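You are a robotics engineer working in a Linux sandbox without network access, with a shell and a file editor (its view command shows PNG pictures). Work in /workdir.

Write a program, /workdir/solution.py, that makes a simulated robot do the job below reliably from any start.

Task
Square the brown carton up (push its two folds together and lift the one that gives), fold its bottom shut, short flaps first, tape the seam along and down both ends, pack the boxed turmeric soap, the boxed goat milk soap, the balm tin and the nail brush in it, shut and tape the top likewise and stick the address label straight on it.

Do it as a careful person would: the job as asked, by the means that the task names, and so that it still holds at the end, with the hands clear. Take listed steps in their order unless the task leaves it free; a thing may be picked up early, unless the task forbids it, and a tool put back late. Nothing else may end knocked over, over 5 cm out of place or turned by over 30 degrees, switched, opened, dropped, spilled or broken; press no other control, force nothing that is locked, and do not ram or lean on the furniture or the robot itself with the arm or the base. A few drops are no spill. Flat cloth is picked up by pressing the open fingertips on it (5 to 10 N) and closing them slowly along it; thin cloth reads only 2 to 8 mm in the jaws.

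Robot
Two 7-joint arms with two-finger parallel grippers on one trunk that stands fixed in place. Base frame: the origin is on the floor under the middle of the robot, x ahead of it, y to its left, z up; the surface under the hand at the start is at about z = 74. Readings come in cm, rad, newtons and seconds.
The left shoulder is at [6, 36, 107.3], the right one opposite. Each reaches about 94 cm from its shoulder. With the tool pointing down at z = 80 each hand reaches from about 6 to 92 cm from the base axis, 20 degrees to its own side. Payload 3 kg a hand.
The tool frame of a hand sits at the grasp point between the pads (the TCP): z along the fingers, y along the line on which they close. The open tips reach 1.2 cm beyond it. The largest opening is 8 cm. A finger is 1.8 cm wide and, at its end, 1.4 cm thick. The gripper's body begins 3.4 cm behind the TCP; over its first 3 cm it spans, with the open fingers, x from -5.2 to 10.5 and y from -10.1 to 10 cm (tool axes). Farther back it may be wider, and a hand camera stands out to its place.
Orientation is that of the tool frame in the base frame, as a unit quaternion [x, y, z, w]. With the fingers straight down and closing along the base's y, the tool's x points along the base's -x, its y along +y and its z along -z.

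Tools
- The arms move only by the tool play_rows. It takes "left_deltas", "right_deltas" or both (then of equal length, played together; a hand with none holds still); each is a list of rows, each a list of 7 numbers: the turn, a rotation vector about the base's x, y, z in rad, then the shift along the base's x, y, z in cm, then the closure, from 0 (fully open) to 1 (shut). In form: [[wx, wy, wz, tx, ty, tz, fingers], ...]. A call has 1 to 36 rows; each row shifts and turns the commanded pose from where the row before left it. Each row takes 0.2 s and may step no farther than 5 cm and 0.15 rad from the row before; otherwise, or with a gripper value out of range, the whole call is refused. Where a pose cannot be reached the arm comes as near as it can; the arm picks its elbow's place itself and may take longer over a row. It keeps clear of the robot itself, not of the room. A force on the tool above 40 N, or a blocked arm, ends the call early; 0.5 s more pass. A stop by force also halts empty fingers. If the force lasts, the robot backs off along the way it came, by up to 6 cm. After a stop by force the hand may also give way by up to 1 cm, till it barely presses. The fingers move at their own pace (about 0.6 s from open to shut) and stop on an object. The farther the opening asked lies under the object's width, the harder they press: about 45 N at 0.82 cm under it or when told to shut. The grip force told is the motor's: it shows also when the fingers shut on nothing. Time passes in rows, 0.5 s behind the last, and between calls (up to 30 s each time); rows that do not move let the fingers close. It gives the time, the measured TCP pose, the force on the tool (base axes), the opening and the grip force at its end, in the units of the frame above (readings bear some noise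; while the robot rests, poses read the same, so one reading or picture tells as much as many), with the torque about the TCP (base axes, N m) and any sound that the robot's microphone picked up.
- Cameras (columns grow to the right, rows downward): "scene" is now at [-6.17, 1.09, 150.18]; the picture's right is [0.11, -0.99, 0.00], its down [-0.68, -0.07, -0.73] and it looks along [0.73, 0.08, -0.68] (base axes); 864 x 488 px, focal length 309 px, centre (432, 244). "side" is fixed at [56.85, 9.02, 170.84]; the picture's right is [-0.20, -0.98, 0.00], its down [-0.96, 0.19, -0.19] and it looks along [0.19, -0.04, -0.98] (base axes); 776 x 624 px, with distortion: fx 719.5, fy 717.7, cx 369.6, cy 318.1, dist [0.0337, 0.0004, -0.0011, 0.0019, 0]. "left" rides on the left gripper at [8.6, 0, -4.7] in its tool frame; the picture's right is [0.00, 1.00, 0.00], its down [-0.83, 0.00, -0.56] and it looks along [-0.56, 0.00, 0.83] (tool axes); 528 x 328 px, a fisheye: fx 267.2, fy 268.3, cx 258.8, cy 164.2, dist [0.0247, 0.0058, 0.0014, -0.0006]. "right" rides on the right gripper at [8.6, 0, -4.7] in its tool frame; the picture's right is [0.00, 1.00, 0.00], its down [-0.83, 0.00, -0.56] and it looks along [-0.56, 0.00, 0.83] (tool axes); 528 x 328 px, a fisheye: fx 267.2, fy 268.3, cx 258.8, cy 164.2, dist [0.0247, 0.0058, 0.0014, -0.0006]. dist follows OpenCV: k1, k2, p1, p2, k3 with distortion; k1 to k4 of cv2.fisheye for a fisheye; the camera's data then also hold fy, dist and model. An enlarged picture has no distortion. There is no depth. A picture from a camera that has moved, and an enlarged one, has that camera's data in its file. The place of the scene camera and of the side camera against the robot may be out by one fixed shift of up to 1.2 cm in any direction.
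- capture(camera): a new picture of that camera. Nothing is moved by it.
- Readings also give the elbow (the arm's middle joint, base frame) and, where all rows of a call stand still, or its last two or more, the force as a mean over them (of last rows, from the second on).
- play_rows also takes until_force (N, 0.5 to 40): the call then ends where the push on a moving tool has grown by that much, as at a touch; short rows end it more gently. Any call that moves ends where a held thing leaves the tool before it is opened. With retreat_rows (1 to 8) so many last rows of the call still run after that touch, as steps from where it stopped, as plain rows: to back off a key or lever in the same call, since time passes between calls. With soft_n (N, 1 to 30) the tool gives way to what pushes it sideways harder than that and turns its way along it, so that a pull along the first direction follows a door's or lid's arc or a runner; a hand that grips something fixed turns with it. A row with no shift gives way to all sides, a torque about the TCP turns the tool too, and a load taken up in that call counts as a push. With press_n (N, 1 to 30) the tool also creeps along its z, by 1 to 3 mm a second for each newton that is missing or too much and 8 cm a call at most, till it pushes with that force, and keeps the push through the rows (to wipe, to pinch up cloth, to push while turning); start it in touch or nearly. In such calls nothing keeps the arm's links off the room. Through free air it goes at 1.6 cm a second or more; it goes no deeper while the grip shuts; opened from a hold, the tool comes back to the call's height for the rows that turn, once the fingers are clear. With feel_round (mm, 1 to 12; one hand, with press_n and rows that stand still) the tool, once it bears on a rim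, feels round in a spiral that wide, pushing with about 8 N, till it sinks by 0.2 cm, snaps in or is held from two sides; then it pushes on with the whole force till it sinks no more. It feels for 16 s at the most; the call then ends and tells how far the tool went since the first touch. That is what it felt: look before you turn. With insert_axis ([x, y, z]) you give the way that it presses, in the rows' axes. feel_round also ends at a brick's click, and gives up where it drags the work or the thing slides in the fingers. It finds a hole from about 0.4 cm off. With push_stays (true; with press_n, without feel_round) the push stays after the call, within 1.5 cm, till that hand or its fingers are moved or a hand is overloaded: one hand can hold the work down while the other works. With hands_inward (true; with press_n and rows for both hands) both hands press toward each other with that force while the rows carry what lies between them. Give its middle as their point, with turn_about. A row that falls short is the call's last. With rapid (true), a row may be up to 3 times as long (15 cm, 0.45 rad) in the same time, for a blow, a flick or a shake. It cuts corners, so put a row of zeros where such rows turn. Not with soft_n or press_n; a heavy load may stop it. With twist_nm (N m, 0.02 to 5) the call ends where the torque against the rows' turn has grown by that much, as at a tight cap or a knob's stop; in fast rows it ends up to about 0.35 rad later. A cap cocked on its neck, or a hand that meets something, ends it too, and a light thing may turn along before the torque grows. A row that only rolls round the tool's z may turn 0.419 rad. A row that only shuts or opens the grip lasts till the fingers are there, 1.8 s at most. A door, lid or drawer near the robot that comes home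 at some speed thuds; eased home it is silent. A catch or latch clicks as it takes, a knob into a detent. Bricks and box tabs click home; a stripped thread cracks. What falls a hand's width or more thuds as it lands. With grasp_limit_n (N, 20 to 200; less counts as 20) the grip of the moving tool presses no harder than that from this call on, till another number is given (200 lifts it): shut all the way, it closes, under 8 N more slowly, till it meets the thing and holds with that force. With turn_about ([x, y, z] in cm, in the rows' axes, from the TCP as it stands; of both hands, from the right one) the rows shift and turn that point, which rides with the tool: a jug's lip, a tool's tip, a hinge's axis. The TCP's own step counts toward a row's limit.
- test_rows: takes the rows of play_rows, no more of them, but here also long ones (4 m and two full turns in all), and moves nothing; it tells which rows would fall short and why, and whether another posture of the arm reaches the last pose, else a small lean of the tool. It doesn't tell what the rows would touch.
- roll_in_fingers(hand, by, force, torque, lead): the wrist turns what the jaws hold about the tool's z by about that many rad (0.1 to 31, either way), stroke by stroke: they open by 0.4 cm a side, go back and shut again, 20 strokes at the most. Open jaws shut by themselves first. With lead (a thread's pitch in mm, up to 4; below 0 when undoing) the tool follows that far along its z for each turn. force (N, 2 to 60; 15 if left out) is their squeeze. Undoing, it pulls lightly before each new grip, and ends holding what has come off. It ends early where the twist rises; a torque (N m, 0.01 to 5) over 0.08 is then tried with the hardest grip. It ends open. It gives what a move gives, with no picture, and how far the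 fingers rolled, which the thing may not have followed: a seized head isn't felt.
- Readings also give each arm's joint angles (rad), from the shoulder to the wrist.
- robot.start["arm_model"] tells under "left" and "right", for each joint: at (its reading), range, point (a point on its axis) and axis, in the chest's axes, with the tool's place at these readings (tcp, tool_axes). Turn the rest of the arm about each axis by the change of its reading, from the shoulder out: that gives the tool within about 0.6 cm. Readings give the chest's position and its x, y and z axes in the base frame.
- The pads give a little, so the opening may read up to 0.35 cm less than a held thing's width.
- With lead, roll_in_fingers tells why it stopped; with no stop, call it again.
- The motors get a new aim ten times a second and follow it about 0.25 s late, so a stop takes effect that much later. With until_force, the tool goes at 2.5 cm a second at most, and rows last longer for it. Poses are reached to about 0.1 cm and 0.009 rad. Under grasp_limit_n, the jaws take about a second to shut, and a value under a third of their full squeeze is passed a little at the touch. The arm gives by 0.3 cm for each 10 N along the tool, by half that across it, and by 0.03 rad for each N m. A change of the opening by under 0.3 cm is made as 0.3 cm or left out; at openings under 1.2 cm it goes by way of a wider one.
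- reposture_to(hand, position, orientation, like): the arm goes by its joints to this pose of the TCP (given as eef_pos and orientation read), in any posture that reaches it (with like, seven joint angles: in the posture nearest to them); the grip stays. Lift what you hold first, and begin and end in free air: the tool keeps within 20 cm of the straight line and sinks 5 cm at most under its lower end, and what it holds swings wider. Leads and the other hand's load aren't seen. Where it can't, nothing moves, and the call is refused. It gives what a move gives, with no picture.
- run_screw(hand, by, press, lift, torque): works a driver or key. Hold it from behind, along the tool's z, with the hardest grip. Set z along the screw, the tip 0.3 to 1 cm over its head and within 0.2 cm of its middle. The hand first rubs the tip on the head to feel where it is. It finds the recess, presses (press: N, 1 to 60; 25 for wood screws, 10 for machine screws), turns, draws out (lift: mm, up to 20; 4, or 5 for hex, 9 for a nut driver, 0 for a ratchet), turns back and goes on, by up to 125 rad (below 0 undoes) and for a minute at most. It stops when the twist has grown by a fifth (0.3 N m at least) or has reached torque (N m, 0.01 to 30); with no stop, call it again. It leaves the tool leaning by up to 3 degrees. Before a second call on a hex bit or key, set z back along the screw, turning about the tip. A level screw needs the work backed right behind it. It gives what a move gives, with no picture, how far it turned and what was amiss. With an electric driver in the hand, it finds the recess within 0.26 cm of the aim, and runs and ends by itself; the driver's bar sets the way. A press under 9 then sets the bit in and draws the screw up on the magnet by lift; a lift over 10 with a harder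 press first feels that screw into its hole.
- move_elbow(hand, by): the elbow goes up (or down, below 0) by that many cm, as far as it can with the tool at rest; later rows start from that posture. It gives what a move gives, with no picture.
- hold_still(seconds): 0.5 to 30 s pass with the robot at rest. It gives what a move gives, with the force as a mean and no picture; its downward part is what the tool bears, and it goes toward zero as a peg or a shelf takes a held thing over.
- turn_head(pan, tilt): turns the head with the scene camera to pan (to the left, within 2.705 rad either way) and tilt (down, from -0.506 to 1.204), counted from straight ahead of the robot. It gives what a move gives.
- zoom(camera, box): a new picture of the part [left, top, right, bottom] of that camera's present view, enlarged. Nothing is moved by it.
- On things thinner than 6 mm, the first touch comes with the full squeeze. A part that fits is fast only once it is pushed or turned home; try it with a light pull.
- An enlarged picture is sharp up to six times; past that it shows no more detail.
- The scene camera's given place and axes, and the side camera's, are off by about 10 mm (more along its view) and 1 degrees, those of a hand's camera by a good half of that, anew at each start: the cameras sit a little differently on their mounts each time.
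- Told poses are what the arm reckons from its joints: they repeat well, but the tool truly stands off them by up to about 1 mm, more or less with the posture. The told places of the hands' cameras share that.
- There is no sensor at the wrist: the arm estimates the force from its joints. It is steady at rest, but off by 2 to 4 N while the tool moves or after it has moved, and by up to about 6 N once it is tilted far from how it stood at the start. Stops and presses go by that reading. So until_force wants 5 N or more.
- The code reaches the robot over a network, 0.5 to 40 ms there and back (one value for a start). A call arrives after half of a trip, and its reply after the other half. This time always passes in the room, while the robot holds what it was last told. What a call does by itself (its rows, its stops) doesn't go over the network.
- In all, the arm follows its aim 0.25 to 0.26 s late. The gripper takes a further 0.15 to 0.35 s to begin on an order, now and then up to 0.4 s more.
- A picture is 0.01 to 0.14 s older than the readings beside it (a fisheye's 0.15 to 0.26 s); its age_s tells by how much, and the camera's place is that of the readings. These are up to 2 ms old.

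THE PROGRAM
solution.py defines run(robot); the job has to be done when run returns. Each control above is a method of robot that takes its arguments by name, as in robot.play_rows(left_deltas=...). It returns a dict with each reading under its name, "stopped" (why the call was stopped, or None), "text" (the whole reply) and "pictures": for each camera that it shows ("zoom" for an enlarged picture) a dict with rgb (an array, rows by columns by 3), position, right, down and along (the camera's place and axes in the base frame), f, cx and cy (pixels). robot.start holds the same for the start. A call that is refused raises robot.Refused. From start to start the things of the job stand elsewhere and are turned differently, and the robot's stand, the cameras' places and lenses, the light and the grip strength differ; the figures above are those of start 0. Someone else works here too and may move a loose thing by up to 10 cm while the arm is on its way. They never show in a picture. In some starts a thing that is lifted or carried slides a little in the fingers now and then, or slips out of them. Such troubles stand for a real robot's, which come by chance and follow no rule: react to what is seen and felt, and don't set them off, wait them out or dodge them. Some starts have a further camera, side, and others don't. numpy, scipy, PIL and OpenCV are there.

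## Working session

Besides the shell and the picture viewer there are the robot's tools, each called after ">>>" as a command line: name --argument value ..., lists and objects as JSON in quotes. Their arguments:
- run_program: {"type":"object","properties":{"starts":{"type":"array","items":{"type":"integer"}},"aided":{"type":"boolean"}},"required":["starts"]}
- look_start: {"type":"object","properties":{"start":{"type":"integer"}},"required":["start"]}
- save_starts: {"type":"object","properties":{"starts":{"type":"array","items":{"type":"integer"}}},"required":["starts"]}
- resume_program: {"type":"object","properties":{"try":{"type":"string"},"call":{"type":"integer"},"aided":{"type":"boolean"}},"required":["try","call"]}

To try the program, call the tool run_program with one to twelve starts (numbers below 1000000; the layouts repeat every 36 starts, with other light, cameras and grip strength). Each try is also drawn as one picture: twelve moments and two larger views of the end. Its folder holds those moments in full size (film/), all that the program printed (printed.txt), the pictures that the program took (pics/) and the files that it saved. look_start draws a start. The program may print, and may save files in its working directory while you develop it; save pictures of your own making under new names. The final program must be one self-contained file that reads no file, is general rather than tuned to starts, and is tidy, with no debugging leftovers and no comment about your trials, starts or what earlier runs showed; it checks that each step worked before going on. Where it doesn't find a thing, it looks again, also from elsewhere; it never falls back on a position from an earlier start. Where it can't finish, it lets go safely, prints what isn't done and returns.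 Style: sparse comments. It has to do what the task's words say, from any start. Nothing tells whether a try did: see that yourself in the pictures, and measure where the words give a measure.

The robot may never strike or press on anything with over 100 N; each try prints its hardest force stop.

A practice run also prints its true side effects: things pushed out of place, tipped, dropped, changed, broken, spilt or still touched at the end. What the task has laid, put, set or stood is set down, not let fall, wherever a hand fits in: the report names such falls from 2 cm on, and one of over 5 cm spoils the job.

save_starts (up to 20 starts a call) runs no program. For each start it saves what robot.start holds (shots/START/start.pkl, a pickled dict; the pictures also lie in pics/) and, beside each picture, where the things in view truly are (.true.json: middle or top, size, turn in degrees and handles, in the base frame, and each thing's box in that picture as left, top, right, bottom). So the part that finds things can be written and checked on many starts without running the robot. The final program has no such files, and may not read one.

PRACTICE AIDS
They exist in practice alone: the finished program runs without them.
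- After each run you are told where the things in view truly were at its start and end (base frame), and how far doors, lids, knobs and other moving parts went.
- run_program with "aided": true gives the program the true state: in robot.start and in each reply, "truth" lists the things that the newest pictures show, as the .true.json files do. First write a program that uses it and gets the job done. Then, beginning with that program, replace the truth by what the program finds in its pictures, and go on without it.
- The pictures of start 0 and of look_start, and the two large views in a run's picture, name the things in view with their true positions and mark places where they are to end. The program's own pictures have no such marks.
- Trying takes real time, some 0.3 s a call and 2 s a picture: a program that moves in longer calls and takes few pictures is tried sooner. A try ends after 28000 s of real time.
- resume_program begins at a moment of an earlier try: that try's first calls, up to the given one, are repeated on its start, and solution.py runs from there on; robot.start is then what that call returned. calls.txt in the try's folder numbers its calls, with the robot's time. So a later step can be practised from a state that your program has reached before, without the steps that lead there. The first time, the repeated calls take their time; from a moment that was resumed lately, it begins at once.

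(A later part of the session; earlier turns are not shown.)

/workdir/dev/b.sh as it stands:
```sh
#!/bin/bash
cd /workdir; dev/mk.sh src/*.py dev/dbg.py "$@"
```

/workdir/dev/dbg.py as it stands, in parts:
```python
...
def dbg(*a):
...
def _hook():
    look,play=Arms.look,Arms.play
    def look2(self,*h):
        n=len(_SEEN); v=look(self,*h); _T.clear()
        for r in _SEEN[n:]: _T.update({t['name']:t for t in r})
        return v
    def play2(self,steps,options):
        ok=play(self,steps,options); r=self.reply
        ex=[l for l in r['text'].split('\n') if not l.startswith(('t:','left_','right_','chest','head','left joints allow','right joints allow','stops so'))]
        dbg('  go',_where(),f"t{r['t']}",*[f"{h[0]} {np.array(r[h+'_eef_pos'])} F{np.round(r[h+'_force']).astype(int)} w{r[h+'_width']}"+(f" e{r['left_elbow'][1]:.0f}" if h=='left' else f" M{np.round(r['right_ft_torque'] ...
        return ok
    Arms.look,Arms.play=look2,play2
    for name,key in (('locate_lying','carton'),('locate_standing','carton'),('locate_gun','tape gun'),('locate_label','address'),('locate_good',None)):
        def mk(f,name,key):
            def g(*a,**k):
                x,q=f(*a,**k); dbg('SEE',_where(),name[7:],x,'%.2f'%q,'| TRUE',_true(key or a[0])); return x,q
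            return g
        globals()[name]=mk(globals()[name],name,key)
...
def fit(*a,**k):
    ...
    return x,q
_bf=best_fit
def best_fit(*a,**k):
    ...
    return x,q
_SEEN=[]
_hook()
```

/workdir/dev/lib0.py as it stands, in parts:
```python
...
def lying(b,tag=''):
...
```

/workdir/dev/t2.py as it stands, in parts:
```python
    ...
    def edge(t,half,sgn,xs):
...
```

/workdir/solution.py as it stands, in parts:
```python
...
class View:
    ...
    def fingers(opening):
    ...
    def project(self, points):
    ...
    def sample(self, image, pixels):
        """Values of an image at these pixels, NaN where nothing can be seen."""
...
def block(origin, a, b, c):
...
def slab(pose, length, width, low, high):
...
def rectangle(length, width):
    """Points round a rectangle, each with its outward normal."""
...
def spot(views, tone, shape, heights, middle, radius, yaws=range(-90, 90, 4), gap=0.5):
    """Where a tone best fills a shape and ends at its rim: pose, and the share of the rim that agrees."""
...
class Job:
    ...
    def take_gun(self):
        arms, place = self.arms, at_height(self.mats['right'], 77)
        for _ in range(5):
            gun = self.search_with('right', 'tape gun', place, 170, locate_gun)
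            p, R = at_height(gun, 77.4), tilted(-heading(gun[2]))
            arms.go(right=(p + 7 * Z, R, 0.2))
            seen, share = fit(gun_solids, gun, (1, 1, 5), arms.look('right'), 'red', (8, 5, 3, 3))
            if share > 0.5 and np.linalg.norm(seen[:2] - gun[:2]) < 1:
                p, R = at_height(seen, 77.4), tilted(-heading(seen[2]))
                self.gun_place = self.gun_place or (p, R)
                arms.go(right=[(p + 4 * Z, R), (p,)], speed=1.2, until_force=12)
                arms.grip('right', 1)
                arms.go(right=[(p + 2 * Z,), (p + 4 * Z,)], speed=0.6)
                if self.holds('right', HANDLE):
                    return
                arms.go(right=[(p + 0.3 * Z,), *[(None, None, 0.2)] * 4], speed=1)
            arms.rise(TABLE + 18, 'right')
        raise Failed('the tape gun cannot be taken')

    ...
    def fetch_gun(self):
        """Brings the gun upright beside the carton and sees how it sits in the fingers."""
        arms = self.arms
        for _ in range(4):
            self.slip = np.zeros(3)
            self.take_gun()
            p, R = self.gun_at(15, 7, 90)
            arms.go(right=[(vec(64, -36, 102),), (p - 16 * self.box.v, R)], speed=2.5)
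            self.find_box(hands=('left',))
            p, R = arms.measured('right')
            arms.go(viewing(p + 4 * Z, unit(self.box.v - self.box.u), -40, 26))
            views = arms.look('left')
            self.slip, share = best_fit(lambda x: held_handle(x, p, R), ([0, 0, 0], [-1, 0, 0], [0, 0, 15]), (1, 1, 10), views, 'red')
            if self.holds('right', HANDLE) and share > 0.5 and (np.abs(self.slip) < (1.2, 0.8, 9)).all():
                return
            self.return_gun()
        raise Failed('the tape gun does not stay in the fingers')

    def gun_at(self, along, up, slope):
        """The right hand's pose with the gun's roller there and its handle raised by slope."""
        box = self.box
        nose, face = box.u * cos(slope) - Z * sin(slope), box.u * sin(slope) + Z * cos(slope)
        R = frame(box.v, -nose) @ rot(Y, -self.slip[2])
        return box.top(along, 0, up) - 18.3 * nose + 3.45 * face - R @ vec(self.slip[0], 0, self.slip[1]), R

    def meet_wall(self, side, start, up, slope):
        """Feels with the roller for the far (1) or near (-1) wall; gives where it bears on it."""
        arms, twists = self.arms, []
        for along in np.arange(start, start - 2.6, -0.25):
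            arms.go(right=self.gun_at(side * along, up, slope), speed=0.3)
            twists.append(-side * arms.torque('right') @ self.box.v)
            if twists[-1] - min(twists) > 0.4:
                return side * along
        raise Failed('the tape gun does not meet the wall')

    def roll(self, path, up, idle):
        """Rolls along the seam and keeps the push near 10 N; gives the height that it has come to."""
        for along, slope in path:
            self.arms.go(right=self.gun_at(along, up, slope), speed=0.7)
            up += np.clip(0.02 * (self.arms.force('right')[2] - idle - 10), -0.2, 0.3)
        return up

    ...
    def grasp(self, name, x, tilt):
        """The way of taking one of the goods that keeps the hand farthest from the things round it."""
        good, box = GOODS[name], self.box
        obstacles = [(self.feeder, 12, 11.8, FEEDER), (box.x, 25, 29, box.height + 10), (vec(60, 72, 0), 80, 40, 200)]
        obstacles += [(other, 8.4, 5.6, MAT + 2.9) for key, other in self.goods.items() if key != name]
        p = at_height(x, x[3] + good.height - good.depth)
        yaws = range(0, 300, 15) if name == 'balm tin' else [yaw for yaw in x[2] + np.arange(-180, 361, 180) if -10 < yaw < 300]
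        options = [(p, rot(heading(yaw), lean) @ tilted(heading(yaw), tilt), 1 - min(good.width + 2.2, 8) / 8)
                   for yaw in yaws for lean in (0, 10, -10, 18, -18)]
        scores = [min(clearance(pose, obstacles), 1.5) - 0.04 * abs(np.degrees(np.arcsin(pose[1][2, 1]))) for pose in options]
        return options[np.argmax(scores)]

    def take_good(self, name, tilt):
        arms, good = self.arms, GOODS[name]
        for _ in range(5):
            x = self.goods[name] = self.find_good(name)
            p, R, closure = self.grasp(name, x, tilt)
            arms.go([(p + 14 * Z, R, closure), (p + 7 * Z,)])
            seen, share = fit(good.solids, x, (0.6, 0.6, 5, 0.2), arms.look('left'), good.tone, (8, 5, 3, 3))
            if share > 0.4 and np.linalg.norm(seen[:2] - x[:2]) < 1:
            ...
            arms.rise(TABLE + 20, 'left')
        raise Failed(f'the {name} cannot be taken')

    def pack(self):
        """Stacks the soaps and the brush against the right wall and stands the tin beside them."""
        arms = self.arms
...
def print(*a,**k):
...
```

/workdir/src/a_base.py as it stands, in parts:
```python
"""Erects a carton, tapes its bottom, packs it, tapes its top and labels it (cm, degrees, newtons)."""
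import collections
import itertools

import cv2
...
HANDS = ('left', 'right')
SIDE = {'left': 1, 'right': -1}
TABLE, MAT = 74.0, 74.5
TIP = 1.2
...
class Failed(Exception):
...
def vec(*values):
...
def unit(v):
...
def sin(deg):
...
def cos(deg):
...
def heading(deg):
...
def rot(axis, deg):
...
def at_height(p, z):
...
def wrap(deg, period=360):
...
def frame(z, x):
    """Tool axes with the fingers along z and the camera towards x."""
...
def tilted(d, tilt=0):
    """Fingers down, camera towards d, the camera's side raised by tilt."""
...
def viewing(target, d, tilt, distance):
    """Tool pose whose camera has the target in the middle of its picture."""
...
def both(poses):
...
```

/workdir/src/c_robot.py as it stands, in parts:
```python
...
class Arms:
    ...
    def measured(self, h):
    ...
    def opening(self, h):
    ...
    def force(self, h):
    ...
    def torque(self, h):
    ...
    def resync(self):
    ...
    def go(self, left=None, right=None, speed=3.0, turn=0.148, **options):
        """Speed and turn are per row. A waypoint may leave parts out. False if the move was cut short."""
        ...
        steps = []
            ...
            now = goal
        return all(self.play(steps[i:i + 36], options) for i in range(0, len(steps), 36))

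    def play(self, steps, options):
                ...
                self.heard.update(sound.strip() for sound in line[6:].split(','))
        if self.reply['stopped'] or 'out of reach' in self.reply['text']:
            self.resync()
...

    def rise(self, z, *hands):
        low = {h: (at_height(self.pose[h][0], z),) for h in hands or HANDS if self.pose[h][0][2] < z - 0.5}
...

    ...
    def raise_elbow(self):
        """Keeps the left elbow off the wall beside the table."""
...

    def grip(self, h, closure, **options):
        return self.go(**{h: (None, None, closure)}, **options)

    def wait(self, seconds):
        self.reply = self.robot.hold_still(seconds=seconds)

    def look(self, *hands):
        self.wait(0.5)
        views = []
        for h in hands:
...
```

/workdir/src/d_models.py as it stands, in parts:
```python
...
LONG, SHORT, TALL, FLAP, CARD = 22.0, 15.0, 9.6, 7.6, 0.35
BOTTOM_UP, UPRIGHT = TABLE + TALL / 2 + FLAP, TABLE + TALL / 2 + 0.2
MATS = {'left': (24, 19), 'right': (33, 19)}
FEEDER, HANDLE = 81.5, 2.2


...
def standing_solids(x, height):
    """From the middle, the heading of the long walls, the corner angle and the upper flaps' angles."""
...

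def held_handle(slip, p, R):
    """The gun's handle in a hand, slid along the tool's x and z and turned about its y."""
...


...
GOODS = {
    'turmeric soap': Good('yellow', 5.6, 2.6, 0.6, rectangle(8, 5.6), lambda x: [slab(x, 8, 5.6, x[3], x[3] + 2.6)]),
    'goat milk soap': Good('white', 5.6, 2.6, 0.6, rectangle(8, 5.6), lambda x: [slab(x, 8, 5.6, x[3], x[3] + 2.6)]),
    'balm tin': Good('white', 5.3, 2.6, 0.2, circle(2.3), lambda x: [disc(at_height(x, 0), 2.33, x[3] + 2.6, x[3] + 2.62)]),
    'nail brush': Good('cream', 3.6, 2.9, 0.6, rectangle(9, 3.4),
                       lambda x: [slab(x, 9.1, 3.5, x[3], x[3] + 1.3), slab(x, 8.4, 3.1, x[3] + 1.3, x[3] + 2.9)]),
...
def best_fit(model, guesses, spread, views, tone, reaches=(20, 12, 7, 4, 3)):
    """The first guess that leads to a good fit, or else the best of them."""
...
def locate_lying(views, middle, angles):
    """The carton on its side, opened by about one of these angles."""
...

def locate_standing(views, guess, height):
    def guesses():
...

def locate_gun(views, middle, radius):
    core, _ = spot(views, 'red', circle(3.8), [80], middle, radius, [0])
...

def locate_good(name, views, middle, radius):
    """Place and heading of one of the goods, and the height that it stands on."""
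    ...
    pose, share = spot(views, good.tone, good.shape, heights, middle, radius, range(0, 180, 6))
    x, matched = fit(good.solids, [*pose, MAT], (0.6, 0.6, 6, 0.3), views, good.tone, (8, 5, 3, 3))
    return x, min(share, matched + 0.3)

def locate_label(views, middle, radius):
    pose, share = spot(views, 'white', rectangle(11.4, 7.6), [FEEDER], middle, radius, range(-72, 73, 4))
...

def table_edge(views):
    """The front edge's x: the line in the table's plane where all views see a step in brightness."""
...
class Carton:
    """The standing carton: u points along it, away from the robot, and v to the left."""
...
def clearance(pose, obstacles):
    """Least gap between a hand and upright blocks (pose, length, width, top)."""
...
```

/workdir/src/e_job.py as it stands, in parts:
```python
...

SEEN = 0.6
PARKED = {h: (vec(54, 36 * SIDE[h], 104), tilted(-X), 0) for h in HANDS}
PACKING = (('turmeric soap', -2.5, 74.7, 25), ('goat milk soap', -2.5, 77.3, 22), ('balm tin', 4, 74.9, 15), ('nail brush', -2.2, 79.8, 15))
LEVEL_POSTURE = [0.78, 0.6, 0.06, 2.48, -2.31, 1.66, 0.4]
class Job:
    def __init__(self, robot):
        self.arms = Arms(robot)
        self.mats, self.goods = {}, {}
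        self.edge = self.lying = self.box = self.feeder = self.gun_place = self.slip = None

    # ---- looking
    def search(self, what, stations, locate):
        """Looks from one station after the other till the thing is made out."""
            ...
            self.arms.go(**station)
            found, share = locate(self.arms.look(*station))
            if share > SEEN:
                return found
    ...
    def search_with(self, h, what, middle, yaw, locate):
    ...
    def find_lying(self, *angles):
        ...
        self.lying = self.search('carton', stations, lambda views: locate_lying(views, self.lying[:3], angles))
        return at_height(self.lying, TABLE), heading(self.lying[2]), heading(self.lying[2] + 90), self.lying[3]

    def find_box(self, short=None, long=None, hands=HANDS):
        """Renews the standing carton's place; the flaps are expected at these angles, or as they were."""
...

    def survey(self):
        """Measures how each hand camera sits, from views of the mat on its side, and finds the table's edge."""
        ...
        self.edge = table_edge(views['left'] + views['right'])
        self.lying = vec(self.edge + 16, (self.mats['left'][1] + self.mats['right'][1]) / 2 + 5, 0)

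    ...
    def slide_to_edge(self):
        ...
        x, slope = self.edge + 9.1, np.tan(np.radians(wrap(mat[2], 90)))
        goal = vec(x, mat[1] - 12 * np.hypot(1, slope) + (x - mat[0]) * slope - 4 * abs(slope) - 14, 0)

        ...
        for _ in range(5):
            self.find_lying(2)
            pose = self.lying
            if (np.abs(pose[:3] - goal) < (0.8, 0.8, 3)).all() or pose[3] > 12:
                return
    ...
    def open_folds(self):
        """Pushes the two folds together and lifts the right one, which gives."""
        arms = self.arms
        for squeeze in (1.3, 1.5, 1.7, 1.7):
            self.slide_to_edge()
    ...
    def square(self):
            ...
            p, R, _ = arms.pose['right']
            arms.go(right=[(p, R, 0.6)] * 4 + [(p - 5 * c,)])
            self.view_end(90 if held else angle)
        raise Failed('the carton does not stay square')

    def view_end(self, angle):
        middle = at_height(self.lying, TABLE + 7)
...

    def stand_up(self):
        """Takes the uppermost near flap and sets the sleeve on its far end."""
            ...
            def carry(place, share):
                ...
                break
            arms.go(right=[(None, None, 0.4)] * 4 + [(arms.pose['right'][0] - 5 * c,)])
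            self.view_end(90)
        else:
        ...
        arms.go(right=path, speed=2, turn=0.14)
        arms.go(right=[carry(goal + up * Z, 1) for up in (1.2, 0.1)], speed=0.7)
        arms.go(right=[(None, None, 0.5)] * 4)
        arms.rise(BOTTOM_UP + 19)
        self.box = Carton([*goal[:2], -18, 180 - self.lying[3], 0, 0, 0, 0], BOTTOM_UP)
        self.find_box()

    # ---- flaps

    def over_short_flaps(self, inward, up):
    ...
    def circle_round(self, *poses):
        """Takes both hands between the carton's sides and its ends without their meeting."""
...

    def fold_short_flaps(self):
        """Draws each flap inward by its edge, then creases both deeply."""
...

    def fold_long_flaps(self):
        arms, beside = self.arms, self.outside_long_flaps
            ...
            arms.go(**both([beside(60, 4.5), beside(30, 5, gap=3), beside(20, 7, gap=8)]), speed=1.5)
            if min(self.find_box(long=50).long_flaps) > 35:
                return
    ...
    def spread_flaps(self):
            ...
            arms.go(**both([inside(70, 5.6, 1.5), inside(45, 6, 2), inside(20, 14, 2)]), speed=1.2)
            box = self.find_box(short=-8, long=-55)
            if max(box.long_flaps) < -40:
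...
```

```bash
cd /workdir; python3 - <<'E'
def sub(s,a,b,new):
    i=s.index(a); j=s.index(b,i) if b else len(s); return s[:i]+new+s[j:]
def rep(s,a,b):
    assert s.count(a)==1,(a,s.count(a)); return s.replace(a,b)

# ---- robot
s=open('src/c_robot.py').read()
s=rep(s,"        return all(self.play(steps[i:i + 36], options) for i in range(0, len(steps), 36))\n",
'''        swinging = 'left' in paths and speed >= 2
        while steps:
            count = int(np.clip((47 - self.reply['left_elbow'][1]) / 2, 3, 36)) if swinging else 36
            if not self.play(steps[:count], options):
                return False
            if swinging and self.reply['left_elbow'][1] > 41:
                self.raise_elbow()
            steps = steps[count:]
        return True
''')
s=sub(s,"        if self.reply['stopped'] or","    def rise",
'''        stop = self.reply['stopped'] or ''
        if not stop and 'out of reach' not in self.reply['text']:
            return True
        self.resync()
        if 'passed its limit' in stop or 'blocked' in stop:
            raise Failed('a hand met something in its way')
        return False

''')
s=rep(s,'''    def grip(self, h, closure, **options):
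        return self.go(**{h: (None, None, closure)}, **options)
''','''    def grip(self, h, closure, **options):
        return self.go(**{h: (None, None, closure)}, **options)

    def release(self, h, closure):
        self.go(**{h: [(None, None, closure)] * 5})

    def holds(self, h, width):
        return abs(self.opening(h) - width) < 0.45
''')
open('src/c_robot.py','w').write(s)

# ---- models
s=open('src/d_models.py').read()
s=sub(s,"def held_handle","Good = ",'''def in_hand(corners, slip, p, R):
    """A solid between the fingers, slid along the tool's x and z and turned about its y."""
    return [p + (corners @ rot(Y, slip[2]).T + vec(slip[0], 0, slip[1])) @ R.T]


def allowing_for(slip, p, R):
    """The pose that puts a thing which has slid in the fingers where this pose would have put it."""
    R = R @ rot(Y, -slip[2])
    return p - R @ vec(slip[0], 0, slip[1]), R


''')
s=sub(s,"def locate_standing","def locate_gun",'''def locate_standing(views, guesses, height):
    def best(guesses):
        return max((fit(lambda x: standing_solids(x, height), guess, (2, 2, 6, 2, 20, 20, 20, 20), views, 'brown')
                    for guess in guesses), key=lambda result: result[1])

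    x, share = best(guesses)
    if share > 0.8:
        return x, share
    pose, _ = spot(views, 'brown', rectangle(LONG + 1, SHORT + 1), [TABLE + 0.5, height + 4], x, 14, gap=1.2)
    others = [x + change * vec(0, 0, 0, 0, 1, 1, 1, 1) for change in (-20, 20)]
    others += [np.r_[place, guess[3:]] for place in (x[:3], pose) for guess in guesses]
    return max((x, share), best(others), key=lambda result: result[1])


''')
s=rep(s,"def locate_good(",'''def locate_held_gun(views, p, R):
    handle = block(vec(-1.85, -1.08, -1.3), 12.9 * X, 2.16 * Y, 2.6 * Z)
    return best_fit(lambda x: in_hand(handle, x, p, R), ([0, 0, 0], [-1, 0, 0], [0, 0, 15]), (1, 1, 10), views, 'red')


def locate_good(''')
s=sub(s,"def locate_label","def table_edge",'''def locate_label(views, middle, radius, height=FEEDER):
    pose, share = spot(views, 'white', rectangle(*LABEL), [height], middle, radius, range(-72, 73, 4))
    x, matched = fit(lambda x: [slab(x, *LABEL, x[3] - 0.02, x[3])], [*pose, height], (1, 1, 5, 0.1), views, 'white', FINE)
    return x, min(share, matched + 0.3)


def locate_held_label(views, p, R):
    """Its slip in the fingers, and by how much it droops."""
    sheet = block(vec(-LABEL[1] / 2, 0, -0.8), LABEL[1] * X, 0.02 * Y, LABEL[0] * Z)
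    guesses = [[0, 0, twist, droop] for twist in (0, 10, -10) for droop in (0, 12, -12)]
    return best_fit(lambda x: in_hand(sheet @ rot(X, x[3]).T, x, p, R), guesses, (0.3, 0.7, 8, 10), views, 'white')


def taped(views, box, along, down):
    """Whether tape shows at these places on the carton's middle line: redder, or shinier, than the card on both sides."""
    points = np.array([[[box.top(a, across, -d) for across in band] for band in ((-1, 0, 1), (3.6, 4.4, 5.2), (-3.6, -4.4, -5.2))]
                       for a, d in np.broadcast(along, down)])
    contrast = np.zeros(len(points))
    for view in views:
        r, b, light = view.channels
        for image in (r - b, light):
            bands = view.sample(image, view.project(points.reshape(-1, 3, 3))).mean(1).reshape(-1, 3)
            contrast = np.fmax(contrast, bands[:, 0] - np.fmax(bands[:, 1], bands[:, 2]))
    return np.mean(contrast > 0.12) > 0.85


''')
s=rep(s,"FEEDER, HANDLE = 81.5, 2.2\n","LABEL, FEEDER, HANDLE = (11.4, 7.6), 81.5, 2.2\nFINE = (8, 5, 3, 3)\n")
s=rep(s,"good.tone, (8, 5, 3, 3))","good.tone, FINE)")
open('src/d_models.py','w').write(s)

# ---- job
s=open('src/e_job.py').read()
s=rep(s,'''        self.mats, self.goods = {}, {}
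        self.edge = self.lying = self.box = self.feeder = self.gun_place = self.slip = None
''','''        self.mats, self.goods, self.taken, self.packed = {}, {}, {}, set()
        self.edge = self.lying = self.box = self.feeder = self.slip = None

    def attempt(self, step):
        """Does a step; after a mishap it lets go, looks at the carton again and takes the step up anew."""
        for tries in range(3):
            try:
                if tries and self.box:
                    self.find_box()
                elif tries and self.lying is not None and self.lying[3] > 12:
                    self.view_end(self.lying[3], 90, 55, 25)
                return step()
            except (Failed, self.arms.robot.Refused) as error:
                trouble = error
                self.let_go()
        raise Failed(trouble)

    def let_go(self):
        """Frees both hands, raises them and puts back what they have taken."""
        arms = self.arms
        arms.resync()
        top = self.box.top()[2] if self.box else TABLE + 10
        for h in HANDS:
            with contextlib.suppress(Failed):
                p, R, closure = arms.pose[h]
                if h not in self.taken:
                    arms.release(h, min(closure, 0.6))
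                    arms.go(**{h: (p - 5 * R[:, 2],)}, speed=1)
                arms.rise(top + (24 if h in self.taken else 17), h)
        for h in list(self.taken):
            with contextlib.suppress(Failed):
                self.put_back(h)
''')
s=sub(s,"    def find_box","    def survey",'''    def find_box(self, expected=(None,) * 4, hands=HANDS):
        """Renews the standing carton's place. Each flap stands at its expected angle or still as it did."""
        box = self.box
        options = [[old] if new is None else [new, old] for new, old in zip(expected, box.x[4:])]
        guesses = [np.r_[box.x[:4], flaps] for flaps in itertools.product(*options)]
        middle = at_height(box.middle, max(box.height, UPRIGHT + 3))
        stations = [{h: viewing(middle, rot(Z, turn * SIDE[h]) @ box.v * SIDE[h], 0, distance)[:2] + (1,) for h in hands}
                    for turn, distance in ((0, 31), (20, 36), (-20, 36))]
        self.box = Carton(self.search('carton', stations, lambda views: locate_standing(views, guesses, box.height)), box.height)
        return self.box

    def view_end(self, *angles):
        middle = at_height(self.lying, TABLE + 7)
        stations = [{'left': viewing(middle, heading(yaw), tilt, distance)[:2] + (1,)}
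                    for yaw, tilt, distance in ((100, 0, 36), (125, 0, 38), (70, 5, 38))]
        angles += (angles[0] - 15, angles[0] + 12)
        self.lying = self.search('carton', stations, lambda views: locate_lying(views, self.lying[:3], angles))

''')
i=s.index("    def view_end(self, angle):"); j=s.index("    def stand_up"); s=s[:i]+s[j:]
s=rep(s,"        return at_height(self.lying, TABLE), heading(self.lying[2]), heading(self.lying[2] + 90), self.lying[3]\n","        return self.lying\n")
s=rep(s,"            self.find_lying(2)\n            pose = self.lying\n","            pose = self.find_lying(2)\n")
s=rep(s,"/ 2 + 5, 0)","/ 2 + 5, 0, 0)")
s=rep(s,"- 4 * abs(slope) - 14, 0)","- 4 * abs(slope) - 14, 0, 0)")
s=rep(s,"(np.abs(pose[:3] - goal) < (0.8, 0.8, 3)).all()","(np.abs(pose - goal)[:3] < (0.8, 0.8, 3)).all()")
s=rep(s,"            arms.go(right=[(p, R, 0.6)] * 4 + [(p - 5 * c,)])\n","            arms.release('right', 0.6)\n            arms.go(right=(p - 5 * c,))\n")
s=rep(s,"            arms.go(right=[(None, None, 0.4)] * 4 + [(arms.pose['right'][0] - 5 * c,)])\n","            arms.release('right', 0.4)\n            arms.go(right=(arms.pose['right'][0] - 5 * c,))\n")
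s=rep(s,'''        arms = self.arms
        goal = vec(self.edge + 12.4''','''        if self.box:
            return
        arms = self.arms
        goal = vec(self.edge + 12.4''')
s=sub(s,"        arms.go(right=[carry(goal + up * Z, 1)","        self.find_box()",'''        self.box = Carton([*goal[:2], -18, 180 - self.lying[3], 0, 0, 0, 0], BOTTOM_UP)
        arms.go(right=[carry(goal + up * Z, 1) for up in (1.2, 0.1)], speed=0.7)
        arms.release('right', 0.5)
        arms.rise(BOTTOM_UP + 19)
''')
s=sub(s,"    def fold_short_flaps","    def fold_long_flaps",'''    def draw_in(self, side):
        """Tips the far (1) or near (-1) short flap inward, with a fingertip on its edge."""
        arms, box = self.arms, self.box

        def on_edge(angle, reach=7.25):
            return box.top(side * (11.2 - 7.5 * sin(angle)), 0, reach * cos(angle) - 0.55 + TIP), tilted(-box.v), 1

        start = box.short_flaps[int(side < 0)]
        p, R, _ = on_edge(start)
        arms.go((box.top(-8, 22, 16),), [(at_height(p, box.height + 17), R, 1), on_edge(start, 9)])
        arms.go(right=[on_edge(angle) for angle in (*np.linspace(start, 30, 7), 40, 50, 60, 68)], speed=0.6)
        arms.wait(1)
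        arms.rise(box.height + 17)
        self.find_box((38, None)[::side] + (None, None))

    def crease_short_flaps(self):
        """Presses both flaps well past the level, so that they spring back to it."""
        arms, over = self.arms, self.over_short_flaps
        self.circle_round(over(1.6, 10))
        arms.go(**over(1.6, 7.5))
        path = ((1.7, 5.4), (2.7, 4.4), (2.8, 2), (2.6, 0), (2.2, -2), (1.6, -3.8))
        arms.go(**both([over(*point) for point in path]), speed=0.6)
        arms.wait(4)
        arms.go(**both([over(2.2, -1), over(2.2, 10)]), speed=1.5)
        self.circle_round()
        self.box.short_flaps[:] = 85
        self.find_box()

    def fold_short_flaps(self):
        for _ in range(8):
            far, near = self.box.short_flaps
            if min(far, near) > 55:
                return
            if min(far, near) < 22:
                self.draw_in(-1 if near < 22 else 1)
            else:
                self.crease_short_flaps()
        raise Failed('the short flaps do not fold')

''')
s=rep(s,"self.find_box(long=50)","self.find_box((None, None, 50, 50))")
s=rep(s,"self.find_box(short=-8, long=-55)","self.find_box((None, None, -55, -55))")
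open('src/e_job.py','w').write(s)

s=open('src/a_base.py').read()
s=rep(s,"import collections\n","import collections\nimport contextlib\n")
open('src/a_base.py','w').write(s)
E
cat > src/f_job.py <<'E'

    # ---- picking things up

    def lift(self, h, pose, width, squeeze):
        """Grips the thing under the hand and raises it a little; lets go again if it doesn't come along."""
        arms, (p, R, closure) = self.arms, pose
        if arms.go(**{h: [(p + 4 * Z, R), (p,)]}, speed=1, until_force=12):
            self.taken[h] = pose
            arms.grip(h, 1, grasp_limit_n=squeeze)
            if arms.holds(h, width):
                arms.go(**{h: (p + 4 * Z,)}, speed=0.6)
                if arms.holds(h, width):
                    return True
                if arms.opening(h) > 0.5:
                    arms.go(**{h: (p,)}, speed=0.6, until_force=8)
            arms.release(h, closure)
            del self.taken[h]
        return False

    def put_back(self, h):
        arms, (p, R, closure) = self.arms, self.taken[h]
        if arms.opening(h) > 0.5:
            arms.go(**{h: [(at_height(p, 99), R), (p + 10 * Z,)]}, speed=2.5)
            arms.go(**{h: (p + 3 * Z,)}, speed=1.5)
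            arms.go(**{h: (p + 0.05 * Z,)}, speed=0.5, until_force=10)
        arms.release(h, closure)
        del self.taken[h]
        arms.rise(TABLE + 22, h)

    # ---- taping

    def take_gun(self):
        arms = self.arms
        for _ in range(5):
            gun = self.search_with('right', 'tape gun', at_height(self.mats['right'], 77), 170, locate_gun)
            arms.go(right=(at_height(gun, 84.4), tilted(-heading(gun[2])), 0.2))
            seen, share = fit(gun_solids, gun, (1, 1, 5), arms.look('right'), 'red', FINE)
            if share > 0.5 and np.linalg.norm(seen[:2] - gun[:2]) < 1:
                if self.lift('right', (at_height(seen, 77.4), tilted(-heading(seen[2])), 0.2), HANDLE, 200):
                    return
            arms.rise(TABLE + 18, 'right')
        raise Failed('the tape gun cannot be taken')

    def fetch_gun(self):
        """Brings the gun upright beside the carton and sees how it sits in the fingers."""
        arms = self.arms
        for _ in range(4):
            self.slip = np.zeros(3)
            self.take_gun()
            p, R = self.gun_at(15, 7, 90)
            arms.go(right=[(vec(64, -36, 102),), (p - 16 * self.box.v, R)], speed=2.5)
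            self.find_box(hands=('left',))
            p, R = arms.measured('right')
            arms.go(viewing(p + 4 * Z, unit(self.box.v - self.box.u), -40, 26))
            self.slip, share = locate_held_gun(arms.look('left'), p, R)
            if arms.holds('right', HANDLE) and share > 0.5 and (np.abs(self.slip) < (1.2, 0.8, 9)).all():
                return
            self.put_back('right')
        raise Failed('the tape gun does not stay in the fingers')

    def gun_at(self, along, up, slope):
        """The right hand's pose with the gun's roller there and its handle raised by slope."""
        box = self.box
        nose, face = box.u * cos(slope) - Z * sin(slope), box.u * sin(slope) + Z * cos(slope)
        return allowing_for(self.slip, box.top(along, 0, up) - 18.3 * nose + 3.45 * face, frame(box.v, -nose))

    def meet_wall(self, side, start, up, slope):
        """Feels with the roller for the far (1) or near (-1) wall; gives where it bears on it."""
        arms, twists = self.arms, []
        for along in np.arange(start, start - 2.6, -0.25):
            arms.go(right=self.gun_at(side * along, up, slope), speed=0.3)
            twists.append(-side * arms.torque('right') @ self.box.v)
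            if twists[-1] - min(twists) > 0.4:
                return side * along
        raise Failed('the tape gun does not meet the wall')

    def roll(self, path, up, idle):
        """Rolls along the seam and keeps the push near 10 N; gives the height that it has come to."""
        for along, slope in path:
            self.arms.go(right=self.gun_at(along, up, slope), speed=0.7)
            up += np.clip(0.02 * (self.arms.force('right')[2] - idle - 10), -0.2, 0.3)
        return up

    def lay_strip(self):
        """Rolls up the far wall, along the seam and down the near wall, while the left hand holds the flaps."""
        arms, box, gun = self.arms, self.box, self.gun_at

        def astride(up):
            R = rot(box.v, -35) @ tilted(-box.u)
            return box.top(-3, 0, up) - R @ vec(0.9, 0, TIP), R, 0

        def aside(along, across, up):
            R = frame(-box.v * cos(55) - Z * sin(55), box.v * sin(55) - Z * cos(55))
            return box.top(along, across, up) - R @ vec(0.9, 0, TIP), R, 0.5

        arms.go(astride(8))
        arms.go(astride(-1.2), speed=0.6)
        arms.go(right=[gun(15.5, 5, 90), gun(15, -4.2, 94)], speed=1.5)
        idle = arms.force('right')[2]
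        far = self.meet_wall(1, 13.7, -4.2, 94) - 0.45
        arms.go(right=[gun(far, -4.2, 94), gun(far, -1, 94)], speed=0.4)
        arms.go(right=[gun(far - back, up, 94) for back, up in ((0, -0.3), (0.05, 0.15), (0.25, 0.45), (0.5, 0.55))], speed=0.3)
        up = self.roll(((far - 0.9, 93), (10.2, 92), (9, 90), (6.5, 88)), 0.55, idle)
        arms.go(astride(2), speed=0.7)
        arms.go([(astride(4)[0] + 6 * box.v - box.u,), aside(-2, 11, 4), aside(0, 5.8, 1.5)])
        arms.go(aside(0, 5.8, -0.8), speed=0.5)
        up = self.roll(((5.5, 87), (2, 82), (-2, 76), (-6, 68), (-9.5, 61)), up, idle) - 0.75
        corner = ((-10.8, 0.8, 62), (-11.9, 1, 58), (-12.8, 0.3, 45), (-13.3, -1, 28))
        arms.go(right=[gun(along, up + height, slope) for along, height, slope in corner], speed=0.6, turn=0.08)
        near = self.meet_wall(-1, 13, -1, 28)
        arms.go(right=[gun(near + 0.15, -1, 28), gun(near + 0.15, -6.8, 28)], speed=0.5)
        arms.heard.clear()
        for slope in (40, 45, 48, 51, 54):
            arms.go(right=gun(near, -6.8, slope), speed=0.5, turn=0.06)
            if 'snap' in arms.heard:
                break
        arms.go(right=gun(-16, -6, slope), speed=0.6)
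        p, R = gun(-16, -2, slope)
        arms.go([aside(0, 7, 3), aside(-3, 16, 10)], (p - 14 * box.v + 5 * box.u, R), speed=2)
        arms.go(right=(vec(60, -38, 100), tilted(-X)), speed=2.5)

    def tape(self):
        arms = self.arms
        self.fetch_gun()
        self.lay_strip()
        self.put_back('right')
        box = self.box
        arms.go(viewing(box.top(-11, 0, -3), -box.u, -25, 24), viewing(box.top(11.3, 0, -3), rot(Z, -50) @ box.u, -12, 19))
        near, far = arms.look(*HANDS)
        box.short_flaps[:] = 90
        box = self.find_box((None, None, 90, 90))
        down = np.linspace(1, 3.6, 7)
        if min(box.long_flaps) < 65 or not taped([near, far, *self.views], box, np.arange(-10, 11), 0):
            raise Failed('the seam is not taped shut')
        if not (taped([near], box, -11.3, down) and taped([far], box, 11.3, down)):
            raise Failed('the tape does not reach down both ends')
        box.long_flaps[:] = 90

    # ---- packing

    def find_good(self, name):
        """Also renews the places of the goods that stand round it."""
        def locate(*where):
            found = {other: locate_good(other, *where) for other in GOODS if other not in self.packed}
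            self.goods.update({other: x for other, (x, share) in found.items() if share > SEEN})
            return found[name]
        return self.search_with('left', name, at_height(self.mats['left'], MAT + 2), 200, locate)

    def grasp(self, name, x, tilt):
        """The way of taking one of the goods that keeps the hand farthest from the things round it."""
        good, box = GOODS[name], self.box
        obstacles = [(self.feeder, 12, 11.8, FEEDER), (box.x, 25, 29, box.height + 10), (vec(60, 72, 0), 80, 40, 200)]
        obstacles += [(other, 8.4, 5.6, MAT + 2.9) for key, other in self.goods.items() if key not in {name} | self.packed]
        p = at_height(x, x[3] + good.height - good.depth)
        yaws = range(0, 300, 15) if name == 'balm tin' else [yaw for yaw in x[2] + np.arange(-180, 361, 180) if -10 < yaw < 300]
        options = [(p, rot(heading(yaw), lean) @ tilted(heading(yaw), tilt), 1 - min(good.width + 2.2, 8) / 8)
                   for yaw in yaws for lean in (0, 10, -10, 18, -18)]
        scores = [min(clearance(pose, obstacles), 1.5) - 0.04 * abs(np.degrees(np.arcsin(pose[1][2, 1]))) for pose in options]
        return options[np.argmax(scores)]

    def take_good(self, name, tilt):
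        arms, good = self.arms, GOODS[name]
        for _ in range(5):
            x = self.find_good(name)
            p, R, closure = self.grasp(name, x, tilt)
            arms.go([(p + 14 * Z, R, closure), (p + 7 * Z,)])
            seen, share = fit(good.solids, x, (0.6, 0.6, 5, 0.2), arms.look('left'), good.tone, FINE)
            if share > 0.4 and np.linalg.norm(seen[:2] - x[:2]) < 1 and self.lift('left', (p, R, closure), good.width, 20):
                return
            arms.rise(TABLE + 20, 'left')
        raise Failed(f'the {name} cannot be taken')

    def stow(self, name, across, base, tilt):
        """Sets the held thing down in the carton; False if it has slipped or doesn't get down there."""
        arms, good = self.arms, GOODS[name]
        arms.rise(95.5, 'left')
        arms.go((at_height(self.box.top(0, across), 95.5), tilted(np.sign(across) * self.box.v, tilt)))
        x, share = locate_standing(arms.look(*HANDS), [self.box.x], UPRIGHT)
        if share > SEEN:
            self.box = Carton(x, UPRIGHT)
        if not arms.holds('left', good.width):
            return False
        p = at_height(self.box.top(0, across), base + good.height - good.depth)
        arms.go((at_height(p, 89), tilted(np.sign(across) * self.box.v, tilt)), speed=2)
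        arms.go((p,), speed=1, until_force=8)
        if arms.pose['left'][0][2] > p[2] + 1.5:
            arms.rise(98, 'left')
            return False
        if 'soap' in name:
            arms.go((arms.pose['left'][0] - 1.2 * self.box.v,), speed=0.4)
        arms.release('left', self.taken.pop('left')[2])
        self.packed.add(name)
        arms.go([(arms.pose['left'][0] + 4 * Z,), (at_height(p, 98),)], speed=1.5)
        return True

    def pack(self):
        """Stacks the soaps and the brush against the right wall and stands the tin beside them."""
        arms = self.arms
        arms.go(PARKED['left'], viewing(self.box.top(), -self.box.v, -20, 38))
        arms.raise_elbow()
        label = self.find_label()
        self.feeder = label[:3] + np.r_[2.6 * heading(label[2])[:2], 0]
        for name, across, base, tilt in PACKING:
            for _ in range(4):
                if name not in self.packed:
                    self.take_good(name, tilt)
                    if not self.stow(name, across, base, tilt):
                        self.put_back('left')
            if name not in self.packed:
                raise Failed(f'the {name} does not go in')
        arms.grip('left', 0, grasp_limit_n=200)
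        self.find_box()

    # ---- labelling

    def find_label(self):
        middle = vec(self.mats['left'][0] + 18, self.mats['left'][1] - 7, FEEDER)
        return self.search_with('left', 'label', middle, 180, locate_label)

    @staticmethod
    def pinching(tip, ahead, slope, closure=1):
        """A hand's pose for holding a sheet by its faces, the fingers pointing ahead and down by slope."""
        R = frame(ahead * cos(slope) - Z * sin(slope), np.cross(ahead, Z))
        return tip - TIP * R[:, 2], R, closure

    def take_label(self):
        """Peels the label off its feeder, brings it over the carton and sees how it sits in the fingers."""
        arms = self.arms
        for _ in range(3):
            arms.go(right=PARKED['right'])
            x = self.find_label()

            def peeling(ahead, up, closure=1):
                return self.pinching(at_height(x, FEEDER + up) + (ahead - LABEL[0] / 2) * heading(x[2]), heading(x[2]), 44, closure)

            arms.go([peeling(-4, 8, 0.6), peeling(-2, 0.2, 0.6)])
            arms.go(peeling(1.55, 0.2, 0.6), speed=0.7)
            arms.go([peeling(1.55, 0.2, 0.8)] * 3 + [peeling(1.9, 1.3, 0.8)], speed=0.4)
            arms.go(peeling(2, 1.7))
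            arms.grip('left', 1)
            arms.go([peeling(*point) for point in ((2.7, 4), (3, 7), (2, 10), (-4, 14))], speed=0.8)
            box = self.find_box(hands=('right',))
            watching = viewing(box.top(2.6, ASIDE, 11), rot(Z, -55) @ box.u, -20, 25)
            arms.go(self.pinching(box.top(-1, ASIDE, 14), box.u, 40), watching[:2] + (1,), speed=2)
            self.slip, share = locate_held_label(arms.look('right'), *arms.measured('left'))
            if share > 0.5:
                return
        raise Failed('the label does not come off its feeder')

    def stick_label(self):
        """Lays the label on the left half of the top; the right hand pins its end while the left lets go."""
        self.take_label()
        arms, box = self.arms, self.box

        def laying(along, up, slope):
            return allowing_for(self.slip, *self.pinching(box.top(along, ASIDE, up), box.u, slope)[:2])

        def pressing(along, up, lean=1, across=ASIDE):
            R = frame(lean * (0.5 * box.v - 0.2 * box.u) - Z, box.u)
            return box.top(along, across, up + 0.7) - TIP * R[:, 2], R, 1

        arms.go(right=(box.top(8, -14, 14), tilted(box.u)))
        arms.go([laying(*point) for point in ((-1, 8, 45), (-1.5, 6.5, 45), (-3, 4, 47), (-3.6, 2.05, 47))], speed=0.6)
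        arms.go(right=[pressing(8, 8, across=-4), pressing(4.2, 3)])
        arms.go(right=pressing(4.2, -0.7), speed=0.5)
        p, R, _ = arms.pose['left']
        apart = R[:, 1] * np.sign(R[2, 1])
        arms.go([(p + apart / 2, R, 0.87), (p + apart, R, 0.75)], speed=0.3)
        arms.go((p + apart - 5 * box.u + 0.5 * Z,), speed=0.4)
        arms.go((p + 8 * (Z + box.v - box.u),))
        arms.go(PARKED['left'], pressing(4.2, 2))
        for along in (2, 0, -2.2, -4.4):
            arms.go(right=[pressing(along, 2, 0), pressing(along, 0.5, 0)], speed=1)
            arms.go(right=[pressing(along, -1.1, 0)] * 3 + [pressing(along, 2, 0)], speed=0.5)
        arms.rise(box.height + 20)

    def check_label(self):
        box = self.find_box()
        x, share = locate_label(self.views, box.top(0, ASIDE), 4, box.top()[2])
        if share < 0.5 or abs(wrap(x[2] - box.x[2], 180)) > 6:
            raise Failed('the label is not seen lying straight on the top')


def run(robot):
    job = Job(robot)
    steps = [('survey the table', job.survey),
             ('open the folds', job.open_folds),
             ('square the carton up', job.square),
             ('stand it on end', job.stand_up),
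             ("fold the bottom's short flaps", job.fold_short_flaps),
             ("fold the bottom's long flaps", job.fold_long_flaps),
             ('tape the bottom', job.tape),
             ('turn the carton over', job.turn_over),
             ('spread the top flaps', job.spread_flaps),
             ('pack the goods', job.pack),
             ("fold the top's short flaps", job.fold_short_flaps),
             ("fold the top's long flaps", job.fold_long_flaps),
             ('tape the top', job.tape),
             ('stick the label on', job.stick_label),
             ('check the label', job.check_label)]
    for i, (_, step) in enumerate(steps):
        try:
            job.attempt(step)
        except Failed as trouble:
            print(f'Stopped: {trouble}. Not done: {"; ".join(name for name, _ in steps[i:])}.')
            return
    print('The carton is packed, taped and labelled.')
E
python3 - <<'E'
def rep(s,a,b):
    assert s.count(a)==1,(a,s.count(a)); return s.replace(a,b)
s=open('/workdir/src/e_job.py').read()
s=rep(s,"            found, share = locate(self.arms.look(*station))\n","            self.views = self.arms.look(*station)\n            found, share = locate(self.views)\n")
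s=rep(s,"self.feeder = self.slip = None","self.feeder = self.slip = self.views = None")
s=rep(s,"SEEN = 0.6\n","SEEN = 0.6\nASIDE = 3.75\n")
open('/workdir/src/e_job.py','w').write(s)
s=open('/workdir/dev/dbg.py').read()
i=s.index("_bf=best_fit"); j=s.index("_SEEN=[]")
s=s[:i]+'''def _more():
    def mk(name,key):
        f=globals()[name]
        def g(views,p,R):
            x,q=f(views,p,R); t=_T.get(key)
            dbg('SEE',name[7:],x,'%.2f'%q,*(['| TRUE',R.T@(np.array(t.get('handles',[t['centre']])[0])-p),R.T@(np.array(t['centre'])-p),t.get('yaw'),t.get('tilt')] if t else [])); return x,q
        globals()[name]=g
    mk('locate_held_gun','red tape gun'); mk('locate_held_label','address label')
    tp=taped
    def tp2(views,box,along,down):
        r=tp(views,box,along,down); dbg('TAPED',np.mean(along),r); return r
    globals()['taped']=tp2
    at,lg=Job.attempt,Job.let_go
    def at2(self,step):
        at(self,step); dbg('DONE',step.__name__,self.arms.reply['t'])
    def lg2(self):
        import traceback; e=_sys.exc_info(); dbg('MISHAP',e[1],[f'{f.name}:{f.lineno}' for f in traceback.extract_tb(e[2])][1:4],self.arms.reply.get('stopped')); lg(self)
    Job.attempt,Job.let_go=at2,lg2
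_more()
'''+s[j:]
s=rep(s,"        ok=play(self,steps,options); r=self.reply\n","        try: return play(self,steps,options)\n        finally: note(self,steps)\n    def note(self,steps):\n        r=self.reply\n")
s=rep(s,"        return ok\n","")
s=rep(s,"('tape','meet','roll','_gun')","('lay_','meet','roll','_gun')")
open('/workdir/dev/dbg.py','w').write(s)
E
cat > dev/sum.sh <<'E'
#!/bin/bash
# sum.sh RUNPREFIX : one-line state and mishaps per try
for d in /workdir/runs/$1*; do echo "== $(basename $d): $(grep DONE $d/dbg.txt | tail -1) | $(tail -1 $d/printed.txt | cut -c1-90)"; grep -E "MISHAP|False|leant|thud|left the" $d/dbg.txt | sed -e 's/  */ /g; s/ go / /; s/(the readings.*//' | cut -c1-${2:-210} | head -${3:-8}; done
E
chmod +x dev/sum.sh; dev/b.sh; python3 -m pyflakes solution.py 2>&1 | head
```

```text
python3.13: No module named pyflakes
```

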